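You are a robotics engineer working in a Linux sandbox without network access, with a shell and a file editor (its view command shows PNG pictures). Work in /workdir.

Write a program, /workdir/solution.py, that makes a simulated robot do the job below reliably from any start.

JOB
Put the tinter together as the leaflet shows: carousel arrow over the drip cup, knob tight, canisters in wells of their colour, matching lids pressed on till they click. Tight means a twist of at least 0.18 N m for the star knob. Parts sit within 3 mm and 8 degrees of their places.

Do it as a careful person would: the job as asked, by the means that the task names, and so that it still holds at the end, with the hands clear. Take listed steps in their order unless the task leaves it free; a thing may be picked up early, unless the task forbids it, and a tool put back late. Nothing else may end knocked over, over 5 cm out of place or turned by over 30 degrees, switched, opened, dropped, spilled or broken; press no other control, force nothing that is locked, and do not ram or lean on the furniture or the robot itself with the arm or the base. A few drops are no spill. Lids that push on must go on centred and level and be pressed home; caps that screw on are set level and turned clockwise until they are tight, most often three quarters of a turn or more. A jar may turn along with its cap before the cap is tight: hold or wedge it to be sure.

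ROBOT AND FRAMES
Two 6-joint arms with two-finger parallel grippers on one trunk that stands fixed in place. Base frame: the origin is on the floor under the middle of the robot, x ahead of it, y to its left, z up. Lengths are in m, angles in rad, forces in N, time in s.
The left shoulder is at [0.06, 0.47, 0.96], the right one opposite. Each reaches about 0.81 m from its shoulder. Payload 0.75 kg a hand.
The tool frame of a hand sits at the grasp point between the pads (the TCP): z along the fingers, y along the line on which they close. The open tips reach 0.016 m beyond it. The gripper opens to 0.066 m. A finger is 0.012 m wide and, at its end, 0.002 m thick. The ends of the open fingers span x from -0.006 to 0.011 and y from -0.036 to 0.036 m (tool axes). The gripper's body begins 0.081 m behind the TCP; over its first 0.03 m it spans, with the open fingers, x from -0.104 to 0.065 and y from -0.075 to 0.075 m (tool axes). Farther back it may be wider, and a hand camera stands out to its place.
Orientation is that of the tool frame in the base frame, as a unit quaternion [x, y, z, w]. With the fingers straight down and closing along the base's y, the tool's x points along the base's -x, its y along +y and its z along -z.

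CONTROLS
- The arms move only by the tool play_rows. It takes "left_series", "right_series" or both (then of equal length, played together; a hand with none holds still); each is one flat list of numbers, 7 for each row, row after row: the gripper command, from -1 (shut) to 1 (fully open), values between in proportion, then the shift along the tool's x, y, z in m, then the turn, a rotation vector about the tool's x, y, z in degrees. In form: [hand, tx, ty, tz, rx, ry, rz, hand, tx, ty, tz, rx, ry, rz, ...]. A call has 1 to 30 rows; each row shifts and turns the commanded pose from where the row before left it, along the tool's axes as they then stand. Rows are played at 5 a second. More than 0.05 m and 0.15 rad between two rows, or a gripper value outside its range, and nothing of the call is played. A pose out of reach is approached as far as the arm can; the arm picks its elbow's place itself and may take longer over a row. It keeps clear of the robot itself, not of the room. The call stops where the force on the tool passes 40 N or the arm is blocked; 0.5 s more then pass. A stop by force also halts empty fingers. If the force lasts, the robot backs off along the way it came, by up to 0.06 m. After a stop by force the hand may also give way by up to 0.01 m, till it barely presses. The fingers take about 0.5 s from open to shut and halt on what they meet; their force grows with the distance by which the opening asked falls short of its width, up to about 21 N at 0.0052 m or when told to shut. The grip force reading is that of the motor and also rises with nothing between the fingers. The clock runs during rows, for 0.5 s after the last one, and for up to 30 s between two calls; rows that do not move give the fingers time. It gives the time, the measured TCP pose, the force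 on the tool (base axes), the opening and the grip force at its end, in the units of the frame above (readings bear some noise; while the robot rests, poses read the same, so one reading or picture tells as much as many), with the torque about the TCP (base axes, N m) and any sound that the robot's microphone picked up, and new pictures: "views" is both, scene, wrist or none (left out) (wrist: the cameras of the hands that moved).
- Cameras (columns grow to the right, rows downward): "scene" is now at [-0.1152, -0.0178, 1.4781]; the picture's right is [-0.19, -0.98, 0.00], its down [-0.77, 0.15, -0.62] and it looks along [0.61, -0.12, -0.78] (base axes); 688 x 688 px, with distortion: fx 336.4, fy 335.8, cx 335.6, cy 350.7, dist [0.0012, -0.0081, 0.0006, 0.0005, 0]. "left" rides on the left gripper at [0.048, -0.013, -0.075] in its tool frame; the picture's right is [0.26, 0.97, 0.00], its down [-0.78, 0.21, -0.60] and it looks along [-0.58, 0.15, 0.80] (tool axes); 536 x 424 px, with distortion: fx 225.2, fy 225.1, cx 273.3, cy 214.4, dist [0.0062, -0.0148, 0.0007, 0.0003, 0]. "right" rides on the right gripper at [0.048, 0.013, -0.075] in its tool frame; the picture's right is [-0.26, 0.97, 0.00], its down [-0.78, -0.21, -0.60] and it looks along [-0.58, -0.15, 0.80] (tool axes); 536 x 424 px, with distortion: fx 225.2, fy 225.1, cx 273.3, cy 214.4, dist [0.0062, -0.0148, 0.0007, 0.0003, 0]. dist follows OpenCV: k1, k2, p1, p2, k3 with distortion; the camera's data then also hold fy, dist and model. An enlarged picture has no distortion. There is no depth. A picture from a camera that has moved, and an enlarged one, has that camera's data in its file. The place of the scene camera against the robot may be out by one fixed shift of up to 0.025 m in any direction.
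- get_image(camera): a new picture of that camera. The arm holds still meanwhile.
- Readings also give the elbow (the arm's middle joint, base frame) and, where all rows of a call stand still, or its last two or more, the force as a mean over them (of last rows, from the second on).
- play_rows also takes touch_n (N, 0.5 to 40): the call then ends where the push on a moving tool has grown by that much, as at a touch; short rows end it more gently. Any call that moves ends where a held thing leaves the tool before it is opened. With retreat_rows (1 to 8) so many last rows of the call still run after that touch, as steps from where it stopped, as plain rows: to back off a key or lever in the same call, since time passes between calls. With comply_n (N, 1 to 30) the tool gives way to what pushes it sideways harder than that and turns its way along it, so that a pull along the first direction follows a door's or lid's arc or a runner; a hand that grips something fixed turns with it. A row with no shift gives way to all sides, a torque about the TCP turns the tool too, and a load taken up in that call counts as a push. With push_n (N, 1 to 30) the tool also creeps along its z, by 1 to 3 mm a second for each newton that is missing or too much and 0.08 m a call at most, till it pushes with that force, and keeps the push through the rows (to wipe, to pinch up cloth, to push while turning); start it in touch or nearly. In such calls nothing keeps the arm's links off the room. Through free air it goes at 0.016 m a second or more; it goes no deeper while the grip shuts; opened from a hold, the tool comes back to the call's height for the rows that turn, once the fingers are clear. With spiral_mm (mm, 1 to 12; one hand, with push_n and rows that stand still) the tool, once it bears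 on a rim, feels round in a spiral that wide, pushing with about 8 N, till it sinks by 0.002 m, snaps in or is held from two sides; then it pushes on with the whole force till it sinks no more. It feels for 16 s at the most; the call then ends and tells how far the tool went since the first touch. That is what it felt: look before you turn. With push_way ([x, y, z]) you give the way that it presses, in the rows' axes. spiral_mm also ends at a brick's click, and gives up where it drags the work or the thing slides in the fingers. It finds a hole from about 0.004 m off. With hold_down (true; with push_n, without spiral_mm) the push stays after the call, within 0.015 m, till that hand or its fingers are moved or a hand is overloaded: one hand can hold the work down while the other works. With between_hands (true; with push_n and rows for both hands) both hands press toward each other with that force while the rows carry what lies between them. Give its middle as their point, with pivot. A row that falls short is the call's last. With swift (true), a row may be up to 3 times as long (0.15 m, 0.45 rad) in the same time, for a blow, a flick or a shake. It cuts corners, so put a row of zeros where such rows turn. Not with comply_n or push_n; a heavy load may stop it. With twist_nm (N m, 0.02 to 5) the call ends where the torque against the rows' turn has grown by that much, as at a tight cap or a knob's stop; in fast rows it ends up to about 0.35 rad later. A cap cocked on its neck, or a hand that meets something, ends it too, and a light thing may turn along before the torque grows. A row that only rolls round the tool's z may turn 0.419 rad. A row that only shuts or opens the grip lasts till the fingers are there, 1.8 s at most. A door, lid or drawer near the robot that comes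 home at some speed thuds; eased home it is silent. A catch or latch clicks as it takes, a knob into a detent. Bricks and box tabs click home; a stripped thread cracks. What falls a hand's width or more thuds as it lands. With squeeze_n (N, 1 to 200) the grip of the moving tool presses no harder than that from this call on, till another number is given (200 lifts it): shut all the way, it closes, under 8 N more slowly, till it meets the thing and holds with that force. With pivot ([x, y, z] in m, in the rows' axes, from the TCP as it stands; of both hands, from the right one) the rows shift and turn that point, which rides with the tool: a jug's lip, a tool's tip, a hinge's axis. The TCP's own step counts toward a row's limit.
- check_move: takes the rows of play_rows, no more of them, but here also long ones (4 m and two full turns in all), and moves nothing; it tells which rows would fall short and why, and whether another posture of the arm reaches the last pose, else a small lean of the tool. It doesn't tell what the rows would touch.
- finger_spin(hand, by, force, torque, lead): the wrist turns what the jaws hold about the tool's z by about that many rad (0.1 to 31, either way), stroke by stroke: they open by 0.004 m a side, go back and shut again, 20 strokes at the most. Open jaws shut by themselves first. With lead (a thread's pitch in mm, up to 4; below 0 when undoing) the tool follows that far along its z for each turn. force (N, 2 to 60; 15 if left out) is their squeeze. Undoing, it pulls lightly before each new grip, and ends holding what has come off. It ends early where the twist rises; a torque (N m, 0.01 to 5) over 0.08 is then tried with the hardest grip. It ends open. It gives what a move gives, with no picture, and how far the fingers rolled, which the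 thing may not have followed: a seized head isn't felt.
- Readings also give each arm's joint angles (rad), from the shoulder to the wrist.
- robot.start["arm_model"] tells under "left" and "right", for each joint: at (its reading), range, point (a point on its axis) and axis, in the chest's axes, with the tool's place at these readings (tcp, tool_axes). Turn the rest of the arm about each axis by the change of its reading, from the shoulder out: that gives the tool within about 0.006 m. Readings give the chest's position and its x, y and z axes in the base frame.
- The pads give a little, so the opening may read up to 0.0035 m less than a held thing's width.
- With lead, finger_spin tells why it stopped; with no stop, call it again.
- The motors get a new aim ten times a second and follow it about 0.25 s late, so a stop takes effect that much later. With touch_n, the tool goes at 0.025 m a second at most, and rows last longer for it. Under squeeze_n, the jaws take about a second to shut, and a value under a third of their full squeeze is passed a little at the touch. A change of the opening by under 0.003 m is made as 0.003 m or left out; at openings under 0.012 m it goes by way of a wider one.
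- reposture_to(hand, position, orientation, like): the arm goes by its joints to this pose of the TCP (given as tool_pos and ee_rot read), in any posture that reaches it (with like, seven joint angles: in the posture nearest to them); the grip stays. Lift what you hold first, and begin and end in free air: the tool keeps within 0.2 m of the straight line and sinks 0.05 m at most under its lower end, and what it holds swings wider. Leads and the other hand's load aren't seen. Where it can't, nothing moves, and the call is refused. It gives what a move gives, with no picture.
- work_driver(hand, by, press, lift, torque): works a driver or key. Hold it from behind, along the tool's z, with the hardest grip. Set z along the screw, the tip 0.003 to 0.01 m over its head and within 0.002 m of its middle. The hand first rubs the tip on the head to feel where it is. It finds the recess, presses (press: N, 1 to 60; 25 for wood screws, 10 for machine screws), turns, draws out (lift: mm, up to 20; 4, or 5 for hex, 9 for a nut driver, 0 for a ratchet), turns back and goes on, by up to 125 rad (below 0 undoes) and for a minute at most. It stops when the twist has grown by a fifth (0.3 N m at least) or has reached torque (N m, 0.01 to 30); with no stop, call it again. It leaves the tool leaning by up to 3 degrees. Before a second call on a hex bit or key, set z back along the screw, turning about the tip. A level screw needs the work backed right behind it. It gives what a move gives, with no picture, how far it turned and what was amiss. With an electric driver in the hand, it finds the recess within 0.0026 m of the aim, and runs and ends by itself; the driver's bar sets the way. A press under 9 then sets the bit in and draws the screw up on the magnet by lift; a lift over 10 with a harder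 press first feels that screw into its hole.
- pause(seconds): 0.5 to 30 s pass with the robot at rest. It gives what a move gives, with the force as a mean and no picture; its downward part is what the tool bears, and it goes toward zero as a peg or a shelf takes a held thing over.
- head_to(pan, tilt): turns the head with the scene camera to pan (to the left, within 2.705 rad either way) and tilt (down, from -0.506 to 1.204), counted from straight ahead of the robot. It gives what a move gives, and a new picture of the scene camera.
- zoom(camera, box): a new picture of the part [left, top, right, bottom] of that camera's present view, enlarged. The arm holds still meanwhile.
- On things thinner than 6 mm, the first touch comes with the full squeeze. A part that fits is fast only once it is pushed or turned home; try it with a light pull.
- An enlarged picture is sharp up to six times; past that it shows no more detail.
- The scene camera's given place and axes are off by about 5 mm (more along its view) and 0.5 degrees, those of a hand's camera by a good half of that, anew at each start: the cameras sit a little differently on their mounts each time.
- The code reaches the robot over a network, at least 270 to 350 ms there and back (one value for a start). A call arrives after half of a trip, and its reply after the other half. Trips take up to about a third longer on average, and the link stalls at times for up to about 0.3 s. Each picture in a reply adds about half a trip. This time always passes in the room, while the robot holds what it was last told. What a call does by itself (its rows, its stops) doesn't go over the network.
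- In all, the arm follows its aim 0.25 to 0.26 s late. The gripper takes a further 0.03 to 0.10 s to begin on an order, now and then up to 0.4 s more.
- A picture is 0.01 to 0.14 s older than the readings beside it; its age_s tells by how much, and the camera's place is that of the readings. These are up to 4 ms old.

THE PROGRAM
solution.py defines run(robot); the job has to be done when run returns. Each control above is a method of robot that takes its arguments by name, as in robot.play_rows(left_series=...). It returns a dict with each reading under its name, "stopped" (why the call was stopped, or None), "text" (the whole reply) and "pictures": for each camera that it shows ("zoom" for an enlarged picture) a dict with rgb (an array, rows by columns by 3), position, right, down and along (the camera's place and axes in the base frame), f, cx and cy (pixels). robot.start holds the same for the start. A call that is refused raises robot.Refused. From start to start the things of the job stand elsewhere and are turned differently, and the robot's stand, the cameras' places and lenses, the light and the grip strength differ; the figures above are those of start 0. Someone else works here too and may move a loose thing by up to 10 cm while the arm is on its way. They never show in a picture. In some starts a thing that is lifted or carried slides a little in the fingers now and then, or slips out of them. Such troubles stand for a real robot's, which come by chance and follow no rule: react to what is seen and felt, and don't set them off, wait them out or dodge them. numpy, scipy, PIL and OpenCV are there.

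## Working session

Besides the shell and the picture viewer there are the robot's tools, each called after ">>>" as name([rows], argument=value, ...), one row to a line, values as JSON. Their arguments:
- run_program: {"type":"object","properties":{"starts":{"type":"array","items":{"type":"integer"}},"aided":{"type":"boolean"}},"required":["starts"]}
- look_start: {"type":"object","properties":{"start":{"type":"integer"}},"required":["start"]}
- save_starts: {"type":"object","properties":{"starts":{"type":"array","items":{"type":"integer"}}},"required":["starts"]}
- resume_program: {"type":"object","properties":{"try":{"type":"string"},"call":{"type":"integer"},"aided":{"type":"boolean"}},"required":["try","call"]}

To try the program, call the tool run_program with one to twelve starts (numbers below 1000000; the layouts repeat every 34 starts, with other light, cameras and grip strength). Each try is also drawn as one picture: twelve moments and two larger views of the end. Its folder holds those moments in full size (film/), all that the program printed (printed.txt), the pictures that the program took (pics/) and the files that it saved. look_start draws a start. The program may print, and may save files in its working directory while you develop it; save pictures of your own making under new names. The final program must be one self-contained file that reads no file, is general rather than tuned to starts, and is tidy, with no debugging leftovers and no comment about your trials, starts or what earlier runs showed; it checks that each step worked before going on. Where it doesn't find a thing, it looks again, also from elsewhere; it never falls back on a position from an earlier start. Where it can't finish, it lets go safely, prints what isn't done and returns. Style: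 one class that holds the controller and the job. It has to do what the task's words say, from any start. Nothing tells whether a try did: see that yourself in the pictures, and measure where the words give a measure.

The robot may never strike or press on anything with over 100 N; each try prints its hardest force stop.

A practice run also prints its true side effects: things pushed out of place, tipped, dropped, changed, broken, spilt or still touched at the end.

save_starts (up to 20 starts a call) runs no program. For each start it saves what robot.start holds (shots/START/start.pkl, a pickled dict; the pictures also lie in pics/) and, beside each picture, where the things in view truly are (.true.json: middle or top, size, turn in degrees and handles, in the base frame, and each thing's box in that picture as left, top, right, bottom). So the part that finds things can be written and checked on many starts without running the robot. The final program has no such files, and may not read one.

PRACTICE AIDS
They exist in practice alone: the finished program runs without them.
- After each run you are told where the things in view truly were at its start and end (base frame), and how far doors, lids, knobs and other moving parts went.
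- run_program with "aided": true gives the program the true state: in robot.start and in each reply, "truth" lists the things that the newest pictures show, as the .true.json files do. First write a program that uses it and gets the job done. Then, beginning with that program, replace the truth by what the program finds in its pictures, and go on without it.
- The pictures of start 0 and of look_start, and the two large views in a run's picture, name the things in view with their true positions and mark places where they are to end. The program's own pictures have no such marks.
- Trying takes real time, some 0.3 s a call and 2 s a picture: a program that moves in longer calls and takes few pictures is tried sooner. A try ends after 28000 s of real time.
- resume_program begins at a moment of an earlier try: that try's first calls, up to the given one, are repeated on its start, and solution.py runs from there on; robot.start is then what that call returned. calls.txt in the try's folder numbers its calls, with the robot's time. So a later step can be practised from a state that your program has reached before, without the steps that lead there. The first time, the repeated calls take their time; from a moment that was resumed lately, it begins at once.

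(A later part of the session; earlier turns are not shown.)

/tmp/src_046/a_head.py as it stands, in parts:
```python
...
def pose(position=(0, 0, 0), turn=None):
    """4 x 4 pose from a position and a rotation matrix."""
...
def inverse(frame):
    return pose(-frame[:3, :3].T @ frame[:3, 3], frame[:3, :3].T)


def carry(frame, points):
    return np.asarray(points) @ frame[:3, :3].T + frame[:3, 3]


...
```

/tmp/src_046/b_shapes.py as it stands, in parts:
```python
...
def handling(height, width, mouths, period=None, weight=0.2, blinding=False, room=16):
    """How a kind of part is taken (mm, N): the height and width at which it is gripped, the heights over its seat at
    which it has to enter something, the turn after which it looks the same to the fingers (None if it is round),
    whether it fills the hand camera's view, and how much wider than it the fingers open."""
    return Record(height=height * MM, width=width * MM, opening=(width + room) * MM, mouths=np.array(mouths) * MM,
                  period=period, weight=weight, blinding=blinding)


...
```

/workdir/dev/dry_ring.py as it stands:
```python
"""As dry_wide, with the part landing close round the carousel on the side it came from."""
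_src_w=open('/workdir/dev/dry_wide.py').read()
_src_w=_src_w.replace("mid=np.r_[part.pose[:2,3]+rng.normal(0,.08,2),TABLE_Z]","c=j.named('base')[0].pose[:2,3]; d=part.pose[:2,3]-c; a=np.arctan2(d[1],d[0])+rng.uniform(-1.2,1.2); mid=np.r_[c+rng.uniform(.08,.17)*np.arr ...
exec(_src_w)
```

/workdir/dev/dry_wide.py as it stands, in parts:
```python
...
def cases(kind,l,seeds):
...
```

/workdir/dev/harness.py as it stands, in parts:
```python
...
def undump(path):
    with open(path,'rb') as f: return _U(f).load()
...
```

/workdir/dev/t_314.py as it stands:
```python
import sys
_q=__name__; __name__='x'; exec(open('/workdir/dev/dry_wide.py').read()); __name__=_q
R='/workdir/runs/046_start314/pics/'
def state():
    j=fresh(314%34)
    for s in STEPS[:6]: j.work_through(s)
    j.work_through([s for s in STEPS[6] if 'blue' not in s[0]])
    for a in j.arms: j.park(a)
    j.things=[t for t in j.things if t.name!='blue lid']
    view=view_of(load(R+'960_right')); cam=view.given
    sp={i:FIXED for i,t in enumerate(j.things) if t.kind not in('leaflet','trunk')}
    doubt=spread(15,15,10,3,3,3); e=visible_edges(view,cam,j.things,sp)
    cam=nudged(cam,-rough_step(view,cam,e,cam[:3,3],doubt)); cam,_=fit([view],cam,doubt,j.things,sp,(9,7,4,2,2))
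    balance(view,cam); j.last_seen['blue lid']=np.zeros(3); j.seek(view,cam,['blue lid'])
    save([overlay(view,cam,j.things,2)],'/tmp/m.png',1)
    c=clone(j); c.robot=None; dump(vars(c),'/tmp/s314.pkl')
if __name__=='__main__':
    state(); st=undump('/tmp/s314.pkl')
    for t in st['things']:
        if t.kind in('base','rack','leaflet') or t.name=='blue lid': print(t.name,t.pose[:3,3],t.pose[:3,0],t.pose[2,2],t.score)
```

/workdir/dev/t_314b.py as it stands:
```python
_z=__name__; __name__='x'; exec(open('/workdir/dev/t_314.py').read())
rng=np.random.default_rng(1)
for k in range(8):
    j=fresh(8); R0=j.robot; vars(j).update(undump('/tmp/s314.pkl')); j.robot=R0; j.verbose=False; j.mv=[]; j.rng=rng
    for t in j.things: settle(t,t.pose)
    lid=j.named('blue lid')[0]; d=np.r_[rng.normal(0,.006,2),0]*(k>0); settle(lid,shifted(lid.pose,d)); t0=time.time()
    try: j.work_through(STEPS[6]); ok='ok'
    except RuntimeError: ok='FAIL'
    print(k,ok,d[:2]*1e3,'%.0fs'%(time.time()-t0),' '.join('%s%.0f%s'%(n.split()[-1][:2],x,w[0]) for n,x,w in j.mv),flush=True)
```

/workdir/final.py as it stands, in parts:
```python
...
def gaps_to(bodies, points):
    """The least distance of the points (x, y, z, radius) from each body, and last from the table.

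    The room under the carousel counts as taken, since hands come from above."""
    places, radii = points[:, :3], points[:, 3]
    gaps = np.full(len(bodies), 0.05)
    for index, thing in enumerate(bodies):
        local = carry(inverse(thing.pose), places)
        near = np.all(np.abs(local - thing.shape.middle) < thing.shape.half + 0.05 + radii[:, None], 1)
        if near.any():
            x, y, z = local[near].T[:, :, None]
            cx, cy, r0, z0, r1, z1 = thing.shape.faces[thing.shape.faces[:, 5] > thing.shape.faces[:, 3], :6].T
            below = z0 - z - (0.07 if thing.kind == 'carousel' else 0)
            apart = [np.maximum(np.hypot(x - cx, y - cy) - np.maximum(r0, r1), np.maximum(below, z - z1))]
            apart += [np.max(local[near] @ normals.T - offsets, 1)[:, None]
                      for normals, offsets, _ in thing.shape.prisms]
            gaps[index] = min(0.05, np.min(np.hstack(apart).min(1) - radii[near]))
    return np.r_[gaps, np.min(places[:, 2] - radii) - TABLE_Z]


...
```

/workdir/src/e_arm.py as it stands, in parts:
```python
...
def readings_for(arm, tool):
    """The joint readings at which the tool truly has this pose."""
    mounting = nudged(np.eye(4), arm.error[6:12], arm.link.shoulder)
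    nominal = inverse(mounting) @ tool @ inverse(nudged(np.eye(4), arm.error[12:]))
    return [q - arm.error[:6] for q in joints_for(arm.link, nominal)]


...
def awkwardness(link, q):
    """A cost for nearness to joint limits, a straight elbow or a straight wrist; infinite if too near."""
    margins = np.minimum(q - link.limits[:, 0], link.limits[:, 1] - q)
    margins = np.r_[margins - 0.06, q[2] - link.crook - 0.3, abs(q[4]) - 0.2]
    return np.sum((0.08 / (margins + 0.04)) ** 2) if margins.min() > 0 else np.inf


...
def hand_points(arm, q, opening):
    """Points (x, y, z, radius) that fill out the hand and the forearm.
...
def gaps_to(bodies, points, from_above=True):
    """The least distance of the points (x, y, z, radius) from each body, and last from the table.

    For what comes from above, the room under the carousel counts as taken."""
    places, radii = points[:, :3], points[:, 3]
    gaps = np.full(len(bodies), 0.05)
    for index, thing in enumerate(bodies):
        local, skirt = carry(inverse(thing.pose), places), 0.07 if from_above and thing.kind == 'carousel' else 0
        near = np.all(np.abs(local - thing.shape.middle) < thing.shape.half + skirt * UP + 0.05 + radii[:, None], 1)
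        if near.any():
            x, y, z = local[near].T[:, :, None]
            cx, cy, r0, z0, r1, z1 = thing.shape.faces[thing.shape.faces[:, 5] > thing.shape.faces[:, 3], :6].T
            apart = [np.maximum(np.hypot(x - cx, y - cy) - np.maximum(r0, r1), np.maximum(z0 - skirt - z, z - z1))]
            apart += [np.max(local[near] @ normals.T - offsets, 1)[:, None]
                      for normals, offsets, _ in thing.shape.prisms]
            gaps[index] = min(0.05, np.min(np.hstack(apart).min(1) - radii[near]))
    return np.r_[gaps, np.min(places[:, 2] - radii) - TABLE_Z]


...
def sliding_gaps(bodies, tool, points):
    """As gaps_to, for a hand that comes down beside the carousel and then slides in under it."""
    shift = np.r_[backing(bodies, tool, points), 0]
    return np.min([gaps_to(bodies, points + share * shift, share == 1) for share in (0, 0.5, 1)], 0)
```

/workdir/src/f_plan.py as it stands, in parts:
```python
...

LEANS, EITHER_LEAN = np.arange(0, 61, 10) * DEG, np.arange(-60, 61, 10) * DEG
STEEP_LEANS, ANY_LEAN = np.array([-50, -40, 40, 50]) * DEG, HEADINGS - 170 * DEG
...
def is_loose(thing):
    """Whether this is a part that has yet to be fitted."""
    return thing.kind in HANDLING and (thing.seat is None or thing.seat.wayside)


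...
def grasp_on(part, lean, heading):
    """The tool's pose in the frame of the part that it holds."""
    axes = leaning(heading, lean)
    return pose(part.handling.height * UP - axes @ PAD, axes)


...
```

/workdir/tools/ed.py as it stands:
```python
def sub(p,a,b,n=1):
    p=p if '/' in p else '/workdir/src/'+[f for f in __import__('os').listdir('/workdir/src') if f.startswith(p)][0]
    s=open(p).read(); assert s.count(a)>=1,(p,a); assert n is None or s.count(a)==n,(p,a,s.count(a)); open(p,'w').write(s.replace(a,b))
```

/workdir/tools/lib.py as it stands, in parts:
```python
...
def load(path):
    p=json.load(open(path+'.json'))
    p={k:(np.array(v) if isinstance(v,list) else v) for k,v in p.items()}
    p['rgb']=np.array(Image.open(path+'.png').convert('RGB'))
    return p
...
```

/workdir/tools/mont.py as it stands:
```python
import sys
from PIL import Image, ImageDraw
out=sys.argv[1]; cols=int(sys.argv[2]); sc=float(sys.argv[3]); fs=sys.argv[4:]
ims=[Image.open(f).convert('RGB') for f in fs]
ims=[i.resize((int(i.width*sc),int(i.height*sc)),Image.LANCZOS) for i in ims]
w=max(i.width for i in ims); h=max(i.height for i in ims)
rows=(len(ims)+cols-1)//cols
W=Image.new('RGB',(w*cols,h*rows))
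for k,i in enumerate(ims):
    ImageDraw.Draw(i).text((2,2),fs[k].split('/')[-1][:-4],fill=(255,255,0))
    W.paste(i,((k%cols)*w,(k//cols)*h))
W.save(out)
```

```bash
cd /workdir && head -90 runs/048_start314/trace.txt | cut -c1-210; ls runs/048_start314 | head -30; cat /tmp/dry_all.txt | cut -c1-200
```

```text
712 t1183   survey carousel 283 0.67 0.37 True
712 t1183   survey base 136 0.57 0.45 False
712 t1183   survey leaflet 123 0.37 0.30 False
712 t1183   survey green canister 50 0.70 0.39 True
712 t1183   survey red canister 71 0.73 0.49 True
712 t1183   survey blue canister 70 0.77 0.47 True
712 t1183   survey yellow canister 71 0.75 0.53 True
712 t1183   survey green lid 51 0.69 0.48 True
712 t1183   survey red lid 46 0.72 0.54 True
712 t1183   survey yellow lid 48 0.00 0.00 True
712 t1183   survey cup 30 0.50 0.32 True
712 t1183   survey stirrer 24 0.62 0.18 True
712 t1183   survey stirrer 14 0.21 0.05 True
712 t1183   survey stirrer 12 0.25 0.04 True
712 t1183   survey stirrer 13 1.00 0.11 True
712 t1183   survey plunger 36 0.81 0.58 False
712 t1183   survey plunger 36 0.92 0.60 False
712 t1183   survey plunger 35 0.71 0.51 False
712 t1183   survey plunger 35 0.69 0.47 False
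712 t1183   survey knob 15 0.47 0.11 True
712 t1183   survey spacer 17 0.53 0.18 True
712 t1183   survey rack 62 0.45 0.00 False
712 t1183   seek blue lid
712 t1183   seek yellow lid (np.float64(0.59), [0.514, -0.534, 0.74], np.float64(1.0))
712 t1183 trunk [-10.7 0.0 0.0]
713 t1183 mount left [-0.9 -0.8 -5.1 -0.6 -0.4 -2.7]
714 t1183     look [-12.3 13.4 9.6 -42.6 -26.9 -14.9] [('base', 54, 0.37)]
715 t1183 mount right [-8.7 2.2 16.2 1.8 -0.6 -2.0]
716 t1183     look [-22.6 -0.7 28.7 25.4 -27.0 -53.7] [('carousel', 80, 0.44), ('base', 61, 0.25)]
716 t1183 == checkpoint 14
716 t1183 == checkpoint 14
716 t1183 == checkpoint 14
716 t1183 == checkpoint 14
716 t1183 == checkpoint 14
716 t1183 == checkpoint 14
716 t1183 == checkpoint 14
717 t1196   travel 0.05 0 0
719 t1198     look [-5.2 16.5 -14.8 -9.3 2.0 27.3] [('stirrer', 24, 0.08)]
719 t1198   seek blue lid
720 t1202   travel 0.05 0 0
722 t1203     look [2.2 0.1 -0.1 0.7 -0.7 -1.4] [('stirrer', 20, 0.15), ('knob', 24, 0.0)]
722 t1203   seek blue lid
723 t1207   travel 0.05 0 0.04
726 t1209     look [-2.8 1.1 0.9 -1.5 2.9 -0.2] 
726 t1209   seek blue lid (np.float64(0.17), [0.391, -0.369, 0.74], np.float64(1.0)) (np.float64(0.14), [0.388, -0.369, 0.756], np.float64(-1.0)) (np.float64(0.14), [0.388, -0.369, 0.756], np.float64(-1.0)) (np
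726 t1209 blue lid right lean/heading [30.0 270.0] 130.00 cost 1.47 2.28 final
727 t1214   travel 0.05 0 0
729 t1215     look [-1.1 -1.2 1.0 -0.3 1.6 0.9] 
731 t1218     look [-0.1 -0.0 -0.1 0.2 -0.0 -0.0] 
732 t1220 STOP stopped in row 4 (right hand): the force on the tool passed its limit at 46 N (the readings are from after the stop); the commanded pose is now the measured one
732 t1220 MISHAP the right arm was stopped: stopped in row 4 (right hand): the force on the tool passed its limit at 46 N (the readings are from after the stop); the commanded pose is now the measured one
734 t1222   travel 0.05 0 0
738 t1224   survey carousel 286 0.66 0.37 True
738 t1224   survey base 135 0.57 0.45 False
738 t1224   survey leaflet 123 0.34 0.28 False
738 t1224   survey green canister 49 0.71 0.40 True
738 t1224   survey red canister 70 0.73 0.49 True
738 t1224   survey blue canister 71 0.86 0.51 True
738 t1224   survey yellow canister 111 0.86 0.60 True
738 t1224   survey green lid 50 0.68 0.48 True
738 t1224   survey red lid 49 0.73 0.56 True
738 t1224   survey cup 31 0.48 0.31 True
738 t1224   survey stirrer 24 0.62 0.15 True
738 t1224   survey stirrer 20 0.35 0.09 True
738 t1224   survey stirrer 11 0.36 0.06 True
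738 t1224   survey stirrer 14 1.00 0.11 True
738 t1224   survey plunger 36 0.83 0.60 False
738 t1224   survey plunger 36 0.92 0.61 False
738 t1224   survey plunger 35 0.74 0.54 False
738 t1224   survey plunger 34 0.65 0.44 False
738 t1224   survey knob 15 0.47 0.11 True
738 t1224   survey spacer 16 0.69 0.27 True
738 t1224   survey rack 62 0.45 0.00 False
738 t1224   survey yellow lid 49 0.73 0.65 False
738 t1224   survey trunk 30 0.40 0.14 False
738 t1224   survey blue lid 51 0.96 0.78 False
738 t1224 == checkpoint 14
738 t1224 yellow lid right lean/heading [30.0 90.0] 210.00 cost 1.35 2.07 final
739 t1229   travel 0.05 0 0
743 t1236     look [-2.4 2.5 -0.3 7.0 6.9 4.3] [('trunk', 30, 0.4)]
745 t1238     look [-0.3 0.3 -1.2 0.8 1.3 0.2] [('trunk', 30, 0.4)]
746 t1240 STOP stopped in row 4 (right hand): the force on the tool passed its limit at 40 N (the readings are from after the stop); the commanded pose is now the measured one
746 t1240 MISHAP the right arm was stopped: stopped in row 4 (right hand): the force on the tool passed its limit at 40 N (the readings are from after the stop); the commanded pose is now the measured one
748 t1242   travel 0.05 0 0
754 t1249   survey carousel 287 0.66 0.37 True
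754 t1249   survey base 135 0.54 0.42 False
754 t1249   survey leaflet 123 0.33 0.26 False
754 t1249   survey green canister 51 0.75 0.42 True
754 t1249   survey red canister 71 0.73 0.49 True
754 t1249   survey blue canister 71 0.86 0.51 True
calls.txt
film
film.png
log.pkl
look_1005.jpg
look_1007.jpg
look_714.jpg
look_716.jpg
look_719.jpg
look_722.jpg
look_726.jpg
look_729.jpg
look_731.jpg
look_743.jpg
look_745.jpg
look_757.jpg
look_759.jpg
look_770.jpg
look_772.jpg
look_784.jpg
look_786.jpg
look_800.jpg
look_802.jpg
look_815.jpg
look_817.jpg
look_828.jpg
look_830.jpg
look_842.jpg
look_844.jpg
look_857.jpg
```

```bash
cd /workdir && python - <<'E'
import pickle
log,_=pickle.load(open('runs/048_start314/log.pkl','rb'))
n,k,a,r=log[0]; print(k,r['left_gripper_width'],r['right_gripper_width'])
E
ls runs/048_start314/pics | grep png | sort -n | head -4; python tools/mont.py /tmp/m.png 2 1 runs/046_start314/pics/763_zoom.png $(ls runs/048_start314/pics/*zoom.png | sort -t/ -k4 -n | sed -n 3p); sed -n 690,705p runs/046_start314/calls.txt | tr '\n' ';'
```

```text
pause 0.0483 0.0455
763_zoom.png
765_zoom.png
766_zoom.png
767_zoom.png
690 1161.4 s reposture_to;691 1161.8 s get_image;692 1163.5 s play_rows;693 1164.0 s get_image;694 1165.9 s play_rows;695 1167.6 s play_rows;696 1168.0 s get_image;697 1170.0 s play_rows;698 1170.4 s get_image;699 1173.3 s reposture_to;700 1174.6 s play_rows;701 1175.9 s reposture_to;702 1178.6 s reposture_to;703 1179.0 s zoom;704 1179.5 s zoom;705 1180.0 s zoom;
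```

View /tmp/m.png

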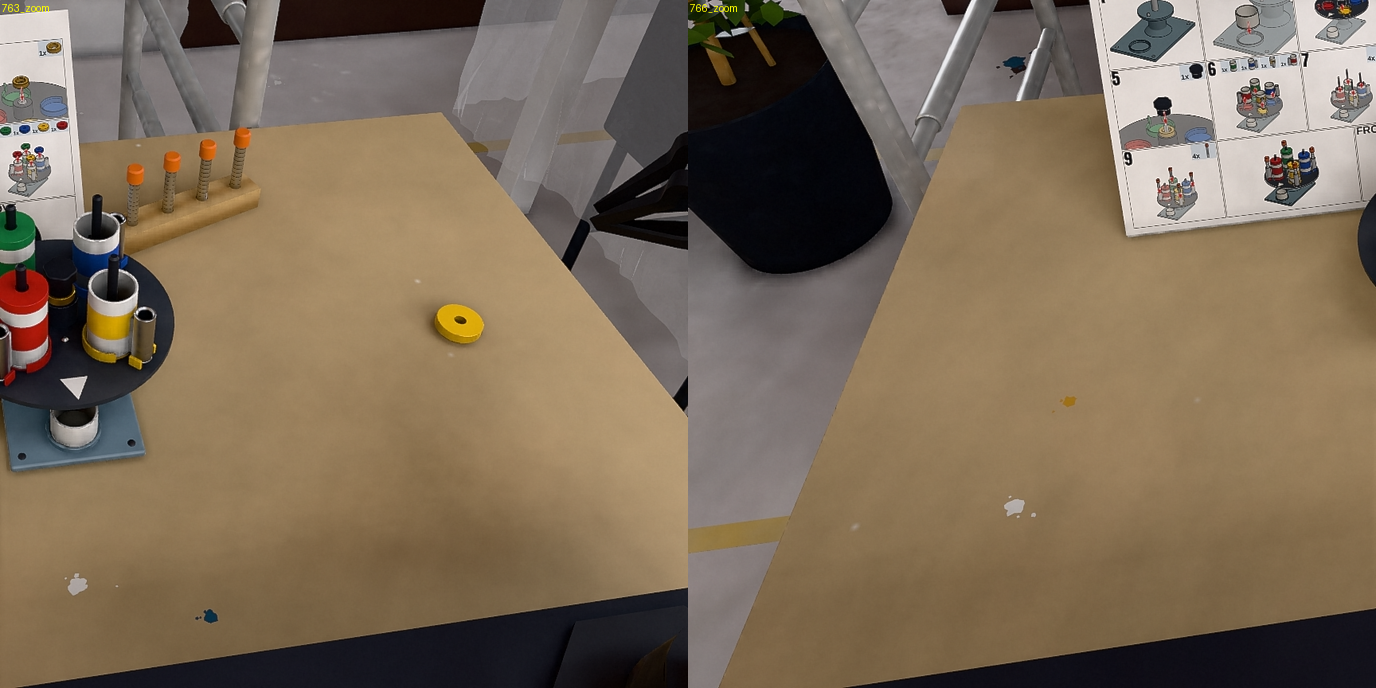

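```bash
cd /workdir && python tools/mont.py /tmp/m.png 2 1 runs/048_start314/pics/767_zoom.png runs/048_start314/pics/765_zoom.png; cat /tmp/dry_all.txt | cut -c1-200
```

```text
(no output)
```

View /tmp/m.png

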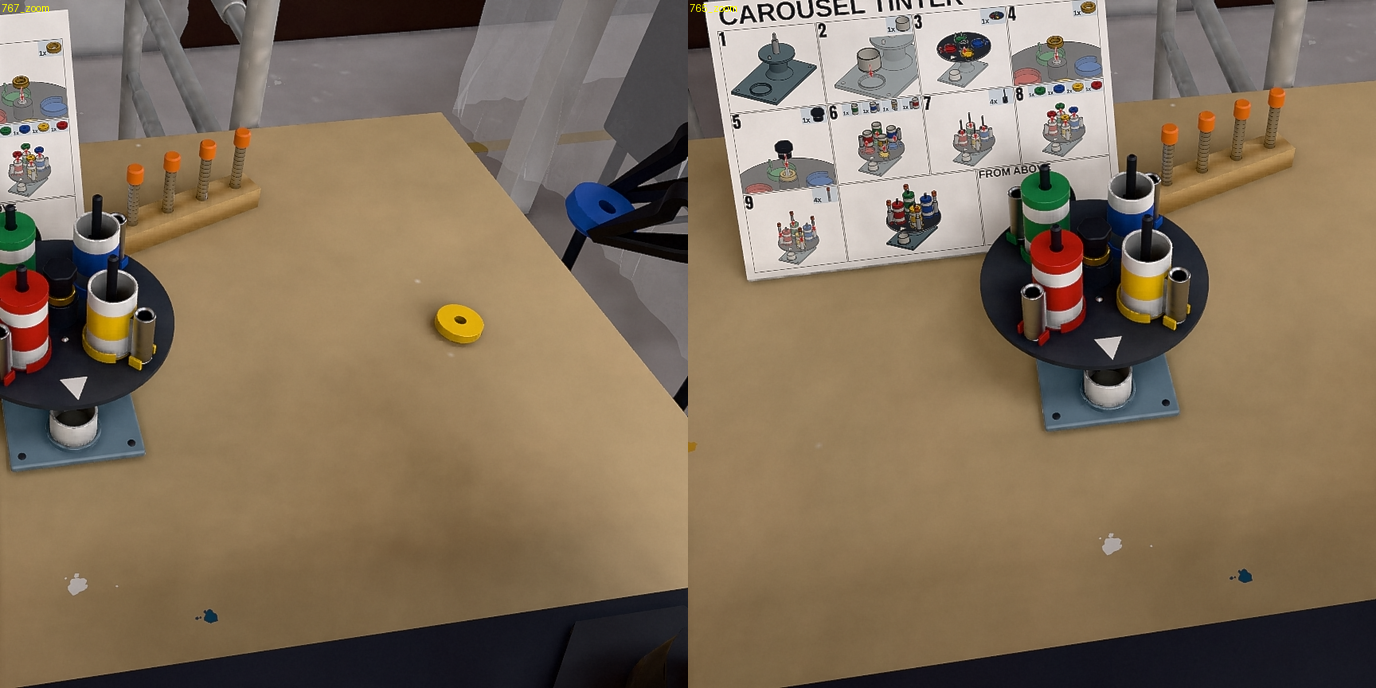

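```bash
cd /workdir && pgrep -af "dev/dry.py"; cat /tmp/dry_all.txt | cut -c1-200; python - <<'E'
exec(open('/workdir/dev/harness.py').read())
for r,c in (('045_start262',516),('045_start270',541),('045_start264',307),('045_start269',452)):
    step,st,_=undump('runs/%s/state_%d.pkl'%(r,c))
    print(r,step,[(t.name,t.pose[:2,3].round(2).tolist()) for t in st['things'] if t.kind in('base','rack','leaflet') or is_loose(t) and t.kind!='plunger'])
E
```

```text
045_start262 12 [('base', [0.54, 0.0]), ('leaflet', [0.68, 0.12]), ('green lid', [0.51, -0.3]), ('red lid', [0.53, -0.22]), ('blue lid', [0.34, 0.05]), ('yellow lid', [0.5, -0.44]), ('rack', [0.71, -0.26])]
045_start270 12 [('base', [0.56, -0.0]), ('leaflet', [0.74, 0.13]), ('green lid', [0.56, -0.32]), ('red lid', [0.57, -0.22]), ('blue lid', [0.32, -0.02]), ('yellow lid', [0.53, -0.41]), ('rack', [0.74, -0.26])]
045_start264 4 [('base', [0.55, -0.02]), ('leaflet', [0.66, 0.1]), ('green canister', [0.32, -0.16]), ('red canister', [0.37, -0.33]), ('blue canister', [0.36, -0.4]), ('green lid', [0.54, -0.32]), ('red lid', [0.46, -0.25]), ('blue lid', [0.54, -0.2]), ('yellow lid', [0.57, -0.41]), ('stirrer', [0.6, -0.17]), ('stirrer', [0.65, -0.43]), ('stirrer', [0.62, -0.33]), ('stirrer', [0.63, -0.23]), ('rack', [0.71, -0.26]), ('yellow canister', [0.32, 0.04])]
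045_start269 8 [('base', [0.53, -0.02]), ('leaflet', [0.7, 0.07]), ('green lid', [0.46, -0.34]), ('red lid', [0.5, -0.26]), ('blue lid', [0.3, -0.4]), ('yellow lid', [0.51, -0.42]), ('stirrer', [0.59, -0.27]), ('stirrer', [0.6, -0.18]), ('stirrer', [0.58, -0.42]), ('stirrer', [0.6, -0.32]), ('rack', [0.68, -0.28])]
```

```bash
cd /workdir && cat > dev/cfg.json <<'E'
{"until":20,"try":"045_start262","call":516,"tucks":[["yellow lid","yellow canister",-75,0.10,null,[0]],["blue lid","blue canister",-120,0.10,null,[0]],["red lid","red canister",-55,0.115,null,[0]],["green lid","green canister",-90,0.09,null,[0]]]}
E
```

```text
(no output)
```

>>> resume_program(try="045_start262", call=516)

```text
start 262: the program ran to its end; ended at 1593 s after 391 calls; force stops 0; side effects: none; picture: runs/049_start262/film.png
truly, at the start (base frame, m): drip cup middle [0.398, 0.419, 0.756], turned -104.0 degrees; tinter carousel middle [0.461, 0.228, 0.757], turned -97.0 degrees; brass spacer middle [0.489, 0.453, 0.744], turned -79.0 degrees; red tint canister middle [0.379, -0.308, 0.777], turned 8.0 degrees; tint stirrer middle [0.607, -0.173, 0.794], turned 18.0 degrees; pump plunger middle [0.695, -0.192, 0.799], turned -77.0 degrees; yellow tint canister middle [0.385, -0.132, 0.777], turned -26.0 degrees; tint stirrer middle [0.598, -0.244, 0.794], turned -17.0 degrees; pump plunger middle [0.706, -0.241, 0.799], turned -77.0 degrees; blue tint canister middle [0.378, -0.397, 0.777], turned 1.0 degrees; tint stirrer middle [0.609, -0.315, 0.794], turned -1.0 degrees; pump plunger middle [0.717, -0.29, 0.799], turned -77.0 degrees; green tint canister middle [0.441, -0.221, 0.777], turned 29.0 degrees; tint stirrer middle [0.608, -0.375, 0.794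], turned -21.0 degrees; pump plunger middle [0.728, -0.338, 0.799], turned -77.0 degrees; star knob middle [0.627, 0.39, 0.754], turned -119.0 degrees
truly, at the end (base frame, m): drip cup middle [0.45, -0.01, 0.764], turned -175.0 degrees; tinter carousel middle [0.54, -0.009, 0.827], turned -90.0 degrees; brass spacer middle [0.54, -0.01, 0.848], turned -168.0 degrees; red tint canister middle [0.489, 0.041, 0.853], turned 134.0 degrees; tint stirrer middle [0.496, -0.052, 0.874], turned 38.0 degrees; pump plunger middle [0.695, -0.192, 0.799], turned -77.0 degrees; yellow tint canister middle [0.488, -0.061, 0.853], turned -135.0 degrees; tint stirrer middle [0.582, -0.053, 0.874], turned -5.0 degrees; pump plunger middle [0.706, -0.241, 0.799], turned -77.0 degrees; blue tint canister middle [0.59, -0.061, 0.853], turned -45.0 degrees; tint stirrer middle [0.496, 0.034, 0.874], turned 23.0 degrees; pump plunger middle [0.717, -0.29, 0.799], turned -77.0 degrees; green tint canister middle [0.59, 0.041, 0.853], turned 45.0 degrees; tint stirrer middle [0.581, 0.033, 0.874], turned -16.0 degrees; pump plunger middle [0.728, -0.338, 0.799], turned -77.0 degrees; star knob middle [0.54, -0.01, 0.867], turned -163.0 degrees
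```

```bash
cd /workdir && grep -vE "  survey|travel|    look|checkpoint|above|PECK" runs/049_start262/trace.txt | cut -c1-190; cat /tmp/dry_all.txt | cut -c1-200
```

```text
516 t907 TUCK yellow lid 5.83
528 t930   width 46.6 miss [0.9 -1.1 0.0 2.0 -5.4 -3.0] 116 0.60
537 t944 TUCKED [563.8 -92.3 750.6] [0.0 0.0 10.0]
546 t956   seek yellow lid
549 t965   seek yellow lid
552 t970   seek yellow lid
560 t984   seek yellow lid (np.float64(0.28), [0.566, -0.088, 0.74], np.float64(1.0)) (np.float64(0.06), [0.588, -0.085, 0.764], np.float64(-0.0))
560 t984 red lid right lean/heading [30.0 100.0] 120.00 cost 1.76 1.52 [0.0 0.0 1.0 300.0 -136.5 740.0]
572 t1009   width 46.2 miss [0.4 -0.6 0.4 -3.2 -1.7 0.3] 80 0.70
582 t1020   seen [0.2 0.4 0.8 1.3 3.6 5.1]
586 t1025   left [0.0 -0.1 0.3 0.3 0.9 -0.0] 65 0.80
586 t1025 yellow lid right lean/heading [40.0 280.0] 210.00 cost 5.78 2.16 final
591 t1034   refit yellow lid 0.54 0.51 [-0.1 -0.3 0.0 0.0 0.0 11.6]
593 t1036   refit yellow lid 0.59 0.61 [0.0 0.0 0.0 0.0 0.0 33.0]
595 t1041   width 45.9 miss [0.4 -8.9 -1.7 -14.6 -0.8 10.1] 86 0.59
613 t1067   seen [-0.9 -0.3 0.4 -3.6 4.9 8.6]
617 t1073   left [0.2 -0.1 0.1 0.5 1.7 -0.0] 40 1.00
624 t1086   pressed 25 snap [0.6 0.0 0.0 -0.4 -4.1 -1.8]
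625 t1088 TUCK blue lid 5.49
635 t1112   width 45.9 miss [-0.3 1.6 -0.2 4.8 -1.2 0.0] 80 0.91
   REFUSED reposture_to {'hand': 'right', 'position': [0.454, -0.008, 1.016], 'orientation': [0.764, 0.352, 0.49, -0.228], 'like': [0.865, 0.328, 0.0, 1.672, 1.614, 0.002, 1.531]}
642 t1132 refused [11.7 4.3 15.6 25.8 -5.4 8.7] [8.7 3.6 16.8 16.2 -0.0 15.3]
   REFUSED reposture_to {'hand': 'right', 'position': [0.463, -0.141, 0.946], 'orientation': [0.811, 0.469, 0.3, -0.179], 'like': [0.564, 0.261, 0.0, 1.785, 0.653, 0.54, 2.186]}
644 t1135 refused [8.7 3.6 16.8 17.0 -0.1 14.5] [5.7 2.9 17.9 6.5 5.4 21.8]
652 t1148 TUCKED [489.5 -83.9 750.9] [-0.0 -0.0 10.0]
659 t1156   seek blue lid (np.float64(0.57), [0.489, -0.084, 0.74], np.float64(1.0))
659 t1156 blue lid right lean/heading [40.0 70.0] 120.00 cost 2.69 2.98 final
666 t1174   width 45.5 miss [-0.0 0.3 0.1 -4.4 -6.0 4.4] 74 0.77
696 t1219   seen [-0.3 -1.3 0.8 -4.5 1.1 4.7]
700 t1225   left [0.6 0.0 0.1 0.5 3.0 -0.0] 50 1.00
707 t1238   pressed 25  [0.7 -0.6 3.5 -1.5 1.0 1.8]
708 t1241   pressed 34 snap [0.6 -0.7 4.6 -3.9 -3.2 1.8]
709 t1243 TUCK red lid 10.96
717 t1259   refit red lid 0.59 0.59 [-0.0 -0.0 0.0 0.0 0.0 -40.0]
719 t1261   refit red lid 0.48 0.46 [-0.0 0.0 0.0 0.0 0.0 -10.6]
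721 t1265   width 46.6 miss [-0.4 0.8 -0.2 3.4 1.5 3.2] 117 0.48
731 t1282 TUCKED [605.7 -93.2 749.7] [0.0 -0.0 10.0]
740 t1293   seek red lid
745 t1305   seek red lid (np.float64(0.44), [0.607, -0.093, 0.74], np.float64(1.0))
745 t1305 red lid right lean/heading [40.0 50.0] 240.00 cost 6.46 2.76 final
755 t1328   width 44.0 miss [5.0 -11.8 -1.0 -10.3 -1.3 -4.4] 83 0.72
   REFUSED reposture_to {'hand': 'right', 'position': [0.647, -0.013, 1.181], 'orientation': [0.643, 0.216, 0.712, -0.182], 'like': [0.694, 0.747, 0.0, 0.737, -1.508, 0.12, -1.717]}
761 t1336 refused [3.6 7.9 9.3 -25.1 -10.3 -11.1] [6.9 7.9 7.6 -15.1 1.2 -17.1]
   REFUSED reposture_to {'hand': 'right', 'position': [0.472, 0.029, 1.06], 'orientation': [0.927, 0.102, 0.356, -0.06], 'like': [1.022, 0.767, 0.0, 0.56, -0.499, 1.266, -2.323]}
763 t1340 refused [6.9 7.8 7.6 -15.2 1.2 -17.1] [10.2 7.8 5.8 -5.0 12.6 -23.2]
776 t1360   seen [-0.3 0.4 -0.1 2.6 1.7 -4.8]
780 t1366   left [-0.3 -0.2 0.1 1.9 0.1 0.0] 40 0.97
787 t1380   pressed 25  [-0.1 -0.6 1.3 2.3 -3.5 -0.8]
788 t1383   pressed 34  [-0.1 -0.4 1.6 2.0 0.2 -0.7]
789 t1387   pressed 44 snap [0.7 -1.1 1.2 1.2 2.7 -5.2]
790 t1389 TUCK green lid 4.85
796 t1403   refit green lid 0.57 0.59 [0.0 -0.0 0.0 0.0 0.0 -10.9]
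798 t1406   refit green lid 0.54 0.54 [0.0 -0.1 0.0 0.0 0.0 12.1]
800 t1411   width 46.6 miss [0.6 0.7 -0.3 1.3 -1.9 3.5] 114 0.54
808 t1424 TUCKED [540.5 -87.2 749.6] [0.0 0.1 10.0]
817 t1437   seek green lid
820 t1445   seek green lid
823 t1450   seek green lid
827 t1458   seek green lid
834 t1472   seek green lid
842 t1486   seek green lid
845 t1490   seek green lid (np.float64(0.48), [0.54, -0.087, 0.74], np.float64(1.0))
845 t1490 green lid right lean/heading [40.0 0.0] 120.00 cost 5.29 1.75 [0.0 0.0 1.0 300.0 -77.1 740.0]
848 t1500   refit green lid 0.45 0.46 [0.1 -0.1 0.0 0.0 0.0 3.8]
850 t1503   refit green lid 0.49 0.49 [-0.0 -0.0 0.0 0.0 0.0 -12.0]
852 t1508   width 46.6 miss [-0.0 -0.6 -1.7 -4.8 -0.8 4.7] 68 0.49
864 t1524   seen [1.6 0.7 1.3 2.5 -3.4 1.9]
868 t1529   left [0.4 -0.0 1.4 0.4 3.9 -0.0] 69 0.75
868 t1529 green lid left lean/heading [40.0 150.0] 250.00 cost 1.97 3.32 final
874 t1540   refit green lid 0.57 0.58 [-0.0 -0.0 0.0 0.0 0.0 163.8]
878 t1547   width 46.6 miss [0.2 -0.6 -0.6 1.2 -5.2 -4.4] 82 0.71
895 t1572   seen [-0.1 0.3 -0.2 1.1 -1.6 -1.1]
899 t1578   left [0.0 -0.1 0.4 -0.7 0.3 -0.0] 48 0.96
906 t1591   pressed 25 snap [-0.7 -0.1 -0.2 -0.2 2.5 -1.1]
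0 z_start102
The tinter is assembled.
   moves 25 swings 177 tight travels 0 high 3 75s [('carousel', 1.1, 'way'), ('stirrer', 1.2, 'way'), ('spacer', 1.6, 'way'), ('knob', 1.0, 'way'), ('stroke120', 1.4, 'final'), ('plunger', 4.7, 'final
1 runs/008_start103
The tinter is assembled.
   moves 27 swings 189 tight travels 0 high 4 84s [('carousel', 1.0, 'way'), ('green canister', 1.1, 'way'), ('blue lid', 1.8, 'way'), ('spacer', 1.6, 'way'), ('knob', 1.5, 'way'), ('stroke110', 1.4, 
2 z_start2
The tinter is assembled.
   moves 26 swings 178 tight travels 0 high 1 85s [('carousel', 1.1, 'way'), ('blue lid', 2.2, 'way'), ('stirrer', 1.2, 'way'), ('spacer', 1.6, 'way'), ('knob', 1.2, 'way'), ('stroke120', 1.6, 'final'
3 z_start139
The tinter is assembled.
   moves 24 swings 179 tight travels 0 high 3 76s [('blue lid', 2.5, 'way'), ('stroke90', 1.7, 'final'), ('green lid', 1.7, 'way'), ('plunger', 2.2, 'way')]
4 z_start208
The tinter is assembled.
   moves 25 swings 180 tight travels 0 high 1 78s [('yellow canister', 1.2, 'way'), ('blue lid', 2.7, 'way'), ('carousel', 8.7, 'final'), ('stroke70', 1.7, 'final'), ('stirrer', 4.1, 'final'), ('green
5 z_start209
The tinter is assembled.
   moves 24 swings 168 tight travels 0 high 1 68s [('blue lid', 2.5, 'way'), ('carousel', 5.5, 'final'), ('spacer', 1.6, 'way'), ('knob', 1.0, 'way'), ('stroke120', 1.4, 'final'), ('plunger', 5.0, 'fi
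6 z_start210
The tinter is assembled.
   moves 24 swings 179 tight travels 0 high 1 78s [('blue lid', 3.0, 'way'), ('carousel', 8.6, 'final'), ('stroke80', 1.6, 'final'), ('green lid', 1.8, 'way'), ('plunger', 2.3, 'way')]
7 z_start211
The tinter is assembled.
   moves 25 swings 176 tight travels 0 high 4 75s [('carousel', 1.1, 'way'), ('spacer', 1.6, 'way'), ('knob', 1.0, 'way'), ('stroke110', 1.4, 'final'), ('green lid', 4.2, 'final'), ('plunger', 1.9, 'w
8 z_start212
The tinter is assembled.
   moves 27 swings 176 tight travels 0 high 0 83s [('carousel', 1.0, 'way'), ('green canister', 1.2, 'way'), ('blue lid', 2.1, 'way'), ('stirrer', 1.2, 'way'), ('spacer', 1.6, 'way'), ('knob', 0.9, 'w
9 z_start213
The tinter is assembled.
   moves 25 swings 178 tight travels 0 high 2 67s [('red lid', 2.6, 'way'), ('carousel', 5.2, 'final'), ('stroke70', 1.6, 'final'), ('stirrer', 1.1, 'way'), ('green lid', 1.7, 'way'), ('plunger', 2.4,
10 runs/009_start112
The tinter is assembled.
   moves 26 swings 200 tight travels 0 high 4 82s [('red lid', 3.6, 'way'), ('blue lid', 2.1, 'way'), ('stirrer', 1.6, 'way'), ('carousel', 7.6, 'final'), ('stroke70', 1.7, 'final'), ('green lid', 1.8
11 runs/009_start113
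The tinter is assembled.
   moves 26 swings 193 tight travels 0 high 2 73s [('carousel', 1.0, 'way'), ('blue lid', 2.1, 'way'), ('spacer', 1.6, 'way'), ('knob', 1.2, 'way'), ('stroke120', 1.6, 'final'), ('plunger', 1.8, 'way'
12 z_start114
The tinter is assembled.
   moves 27 swings 189 tight travels 0 high 2 83s [('cup', 1.1, 'way'), ('carousel', 5.2, 'way'), ('blue lid', 2.0, 'way'), ('stirrer', 1.2, 'way'), ('spacer', 1.6, 'way'), ('knob', 0.9, 'way'), ('str
13 z_start115
The tinter is assembled.
   moves 25 swings 180 tight travels 0 high 4 68s [('blue lid', 2.2, 'way'), ('stroke80', 1.9, 'final'), ('stirrer', 1.1, 'way'), ('green lid', 1.7, 'way'), ('plunger', 2.4, 'way')]
14 z_start116
The tinter is assembled.
   moves 24 swings 180 tight travels 0 high 3 73s [('red lid', 2.2, 'way'), ('carousel', 8.4, 'final'), ('stroke90', 1.7, 'final'), ('green lid', 1.7, 'way'), ('plunger', 2.2, 'way')]
15 z_start117
The tinter is assembled.
   moves 26 swings 178 tight travels 0 high 2 87s [('carousel', 1.0, 'way'), ('blue lid', 3.5, 'way'), ('stirrer', 1.2, 'way'), ('spacer', 1.6, 'way'), ('knob', 0.9, 'way'), ('stroke120', 1.4, 'final'
16 z_start118
The tinter is assembled.
   moves 26 swings 173 tight travels 0 high 2 72s [('carousel', 1.1, 'way'), ('blue lid', 2.7, 'way'), ('stirrer', 1.2, 'way'), ('spacer', 1.6, 'way'), ('knob', 0.9, 'way'), ('stroke120', 1.4, 'final'
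17 z_start119
The tinter is assembled.
   moves 24 swings 169 tight travels 0 high 1 72s [('blue lid', 2.1, 'way'), ('carousel', 8.6, 'final'), ('stroke80', 1.6, 'final'), ('green lid', 1.7, 'way'), ('plunger', 2.3, 'way')]
18 z_start120
The tinter is assembled.
   moves 24 swings 181 tight travels 0 high 2 66s [('blue lid', 2.5, 'way'), ('carousel', 10.0, 'final'), ('stroke80', 1.6, 'final'), ('green lid', 1.7, 'way'), ('plunger', 2.3, 'way')]
19 044_start257
The tinter is assembled.
   moves 26 swings 194 tight travels 0 high 1 79s [('yellow canister', 1.2, 'way'), ('blue lid', 2.2, 'way'), ('stirrer', 1.2, 'way'), ('stroke90', 1.7, 'final'), ('green lid', 1.6, 'way'), ('plunger'
20 044_start258
The tinter is assembled.
   moves 24 swings 192 tight travels 0 high 3 75s [('blue lid', 2.2, 'way'), ('carousel', 8.8, 'final'), ('stroke80', 1.6, 'final'), ('green lid', 1.7, 'way'), ('plunger', 2.3, 'way')]
21 044_start259
The tinter is assembled.
   moves 24 swings 169 tight travels 0 high 6 67s [('stirrer', 1.2, 'way'), ('carousel', 5.9, 'final'), ('stroke90', 1.8, 'final'), ('green lid', 1.6, 'way'), ('plunger', 2.2, 'way')]
22 045_start260
The tinter is assembled.
   moves 25 swings 183 tight travels 0 high 0 67s [('blue lid', 2.6, 'way'), ('carousel', 9.1, 'final'), ('stroke80', 1.7, 'final'), ('green canister', 1.2, 'way'), ('green lid', 1.6, 'way'), ('plunge
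23 044_start261
The tinter is assembled.
   moves 24 swings 185 tight travels 0 high 5 66s [('blue lid', 2.4, 'way'), ('stroke90', 1.7, 'final'), ('green lid', 1.8, 'way'), ('plunger', 2.2, 'way')]
24 045_start262
The tinter is assembled.
   moves 25 swings 186 tight travels 0 high 5 78s [('blue lid', 3.0, 'way'), ('stroke80', 1.9, 'final'), ('stirrer', 1.1, 'way'), ('green lid', 1.7, 'way'), ('plunger', 2.4, 'way')]
25 045_start263
The tinter is assembled.
   moves 26 swings 185 tight travels 0 high 3 74s [('carousel', 1.7, 'way'), ('blue lid', 2.3, 'way'), ('spacer', 1.6, 'way'), ('knob', 1.0, 'way'), ('stroke110', 1.6, 'final'), ('plunger', 1.9, 'way'
26 045_start264
The tinter is assembled.
   moves 24 swings 184 tight travels 0 high 3 73s [('yellow canister', 1.2, 'way'), ('carousel', 7.7, 'final'), ('stroke80', 1.6, 'final'), ('green lid', 1.6, 'way'), ('plunger', 2.3, 'way')]
27 038_start231
The tinter is assembled.
   moves 25 swings 168 tight travels 0 high 2 69s [('yellow canister', 1.1, 'way'), ('blue lid', 2.1, 'way'), ('carousel', 6.5, 'final'), ('spacer', 1.6, 'way'), ('knob', 0.9, 'way'), ('stroke120', 1.
28 038_start232
The tinter is assembled.
   moves 26 swings 174 tight travels 0 high 2 76s [('carousel', 1.1, 'way'), ('blue lid', 2.7, 'way'), ('spacer', 1.8, 'way'), ('knob', 0.9, 'way'), ('stroke120', 1.6, 'final'), ('plunger', 2.1, 'way'
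29 038_start233
The tinter is assembled.
   moves 25 swings 173 tight travels 0 high 1 65s [('green canister', 1.3, 'way'), ('blue lid', 1.9, 'way'), ('carousel', 4.5, 'final'), ('stroke90', 2.2, 'final'), ('green lid', 1.6, 'way'), ('plunge
30 038_start234
The tinter is assembled.
   moves 25 swings 172 tight travels 0 high 1 75s [('carousel', 1.1, 'way'), ('blue lid', 2.9, 'way'), ('spacer', 1.6, 'way'), ('knob', 0.9, 'way'), ('stroke120', 1.5, 'final'), ('plunger', 6.5, 'fina
31 045_start269
The tinter is assembled.
   moves 25 swings 177 tight travels 0 high 2 72s [('green canister', 1.2, 'way'), ('blue lid', 2.2, 'way'), ('carousel', 4.6, 'final'), ('stroke90', 1.6, 'final'), ('green lid', 1.6, 'way'), ('plunge
32 045_start270
The tinter is assembled.
   moves 26 swings 197 tight travels 0 high 2 71s [('blue lid', 3.4, 'way'), ('carousel', 7.2, 'final'), ('stroke60', 1.7, 'final'), ('green canister', 1.3, 'way'), ('stirrer', 1.1, 'way'), ('green li
33 045_start271
The tinter is assembled.
   moves 27 swings 194 tight travels 0 high 2 110s [('cup', 2.0, 'way'), ('carousel', 1.2, 'way'), ('blue lid', 2.1, 'way'), ('stirrer', 1.2, 'way'), ('spacer', 1.7, 'way'), ('knob', 1.0, 'way'), ('st
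```

```bash
cd /workdir && cat > /tmp/e5.py <<'E'
exec(open('/workdir/tools/ed.py').read())
sub('e_', '''    For what comes from above, the room under the carousel counts as taken."""''', '''    For what comes from above, all the room under the carousel counts as taken; otherwise only so much that its thin
    disc cannot pass between the points."""''')
sub('e_', '''        local, skirt = carry(inverse(thing.pose), places), 0.07 if from_above and thing.kind == 'carousel' else 0
''', '''        local = carry(inverse(thing.pose), places)
        skirt = (0.07 if from_above else 0.008) if thing.kind == 'carousel' else 0
''')
E
python /tmp/e5.py; (timeout 560 python dev/dry_ring.py lid 0 8,2 8,8 8,10 3,0 3,3 20,2 20,9 20,12 > /tmp/rl.txt 2>&1 &) ; timeout 570 python dev/t_314b.py 2>&1 | grep -v "^Trouble\|MISHAP"; cat /tmp/rl.txt
```

```text
0 ok [0. 0.] 59s li4w UN23u li2w li2f
1 ok [ 1.9826 -7.8189] 46s li10w li2w li2f
2 ok [5.4321 2.6782] 53s li5w UN23u li2w li2f
3 ok [-3.2217  3.4867] 51s li4w UN23u li2w li2f
4 ok [2.1874 1.7648] 52s li5w UN23u li2w li2f
5 ok [0.1705 3.2803] 53s li5w UN19u li2w li2f
6 ok [-4.4187 -0.9775] 54s li3w UN19u li2w li2f
7 ok [-2.8927  3.5931] 53s li4w UN23u li2w li2f
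lid 3,0 ok   [ 0.5  -0.11] r0.10 far0.57 yaw 202 z1 32s 0  li2w li2w UN26u
lid 3,3 FAIL [ 0.58 -0.09] r0.10 far0.64 yaw 150 z1 10s 1 {'no hand can bring the re'} 
lid 8,2 ok   [ 0.56 -0.19] r0.10 far0.57 yaw 225 z-1 46s 0  li3w UN38u
lid 8,8 ok   [ 0.57 -0.2 ] r0.11 far0.58 yaw 128 z-1 56s 0  li3w UN31u li2w
lid 8,10 FAIL [ 0.54 -0.18] r0.09 far0.56 yaw 112 z1 19s 1 {'no hand can bring the gr'} 
lid 20,2 FAIL [ 0.59 -0.1 ] r0.09 far0.64 yaw 346 z1 6s 1 {'no hand can bring the ye'} 
lid 20,9 FAIL [ 0.59 -0.11] r0.11 far0.64 yaw 66 z1 13s 1 {'no hand can bring the ye'} 
lid 20,12 ok   [ 0.51 -0.11] r0.11 far0.58 yaw 26 z1 5s 0  UN26u
```

```bash
cd /workdir && cat > /tmp/e6.py <<'E'
exec(open('/workdir/tools/ed.py').read())
sub('f_', "LEANS, EITHER_LEAN = np.arange(0, 61, 10) * DEG,", "LEANS, EITHER_LEAN = np.array([0, 10, 20, 30, 40, 50, 55, 60]) * DEG,")
E
python /tmp/e6.py; (timeout 560 python dev/dry_ring.py lid 0 8,10 3,3 20,2 20,9 8,13 > /tmp/rl.txt 2>&1 &) ; timeout 570 python dev/dry_ring.py stirrer 0 8,2 8,6 8,9 3,1 > /tmp/rs.txt 2>&1; cat /tmp/rl.txt /tmp/rs.txt
```

```text
lid 3,3 FAIL [ 0.58 -0.09] r0.10 far0.64 yaw 150 z1 9s 1 {'no hand can bring the re'} 
lid 8,10 FAIL [ 0.54 -0.18] r0.09 far0.56 yaw 112 z1 18s 1 {'no hand can bring the gr'} 
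lid 8,13 FAIL [ 0.63 -0.19] r0.13 far0.64 yaw 36 z1 13s 1 {'no hand can bring the re'} 
lid 20,2 FAIL [ 0.59 -0.1 ] r0.09 far0.64 yaw 346 z1 6s 1 {'no hand can bring the ye'} 
lid 20,9 FAIL [ 0.59 -0.11] r0.11 far0.64 yaw 66 z1 13s 1 {'no hand can bring the ye'} 
stirrer 3,1 ok   [ 0.52 -0.1 ] r0.10 far0.59 yaw 344 z-0 70s 0  li2w UN21u PU4s PU3s st5f
stirrer 8,2 FAIL [ 0.63 -0.2 ] r0.14 far0.63 yaw 17 z-0 49s 1 {'no hand can bring the st'} 
stirrer 8,6 ok   [ 0.61 -0.18] r0.12 far0.63 yaw 231 z-0 13s 0  st5f UN15u
stirrer 8,9 ok   [ 0.6  -0.21] r0.13 far0.60 yaw 188 z-0 47s 0  st13w UN9u st9f
```

```bash
cd /workdir && cat > /tmp/t5.py <<'E'
import sys
_b=__name__; __name__='x'; exec(open('/workdir/dev/dry_ring.py').read()); __name__=_b
for l,seed in ((8,10),(20,9),(3,3)):
  for seed,c,b,yaw in cases('lid',l,[seed]):
    arm=c.arms[1]; out=[]; names=[t.name for t in c.things]+['table']
    for lean,heading in product(LEANS[3:],HEADINGS):
        tool=b.pose@grasp_on(b,lean,heading)
        for q in readings_for(arm,tool):
            if awkwardness(arm.link,q)<np.inf:
                g=sliding_gaps(c.things,tool,hand_points(arm,q,b.handling.opening)); out.append((round(g.min()*1e3,1),names[g.argmin()],round(lean/DEG),round(np.arctan2(tool[1,2],tool[0,2])/DEG)))
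    print(l,seed,sorted(set(out),reverse=True)[:8])
E
python /tmp/t5.py | sed 's/np.float64//g'
```

```text
8 10 [((-4.5), 'carousel', 30, 102), ((-4.5), 'carousel', 30, 92), ((-4.5), 'carousel', 30, 82), ((-5.2), 'blue canister', 30, 112), ((-6.6), 'carousel', 40, 92), ((-6.7), 'carousel', 40, 112), ((-6.7), 'carousel', 40, 102), ((-6.7), 'carousel', 40, 82)]
20 9 [((-0.6), 'carousel', 40, 86), ((-4.5), 'carousel', 30, 86), ((-6.5), 'carousel', 30, 76), ((-6.7), 'carousel', 40, 76), ((-6.8), 'carousel', 40, 66), ((-6.8), 'carousel', 40, 56), ((-13.2), 'table', 50, 86), ((-13.2), 'table', 50, 76)]
3 3 [((-4.5), 'carousel', 30, 90), ((-6.5), 'carousel', 30, 80), ((-6.7), 'carousel', 40, 90), ((-6.8), 'carousel', 40, 80), ((-6.8), 'carousel', 40, 70), ((-13.2), 'table', 50, 90), ((-13.2), 'table', 50, 80), ((-13.2), 'table', 50, 70)]
```

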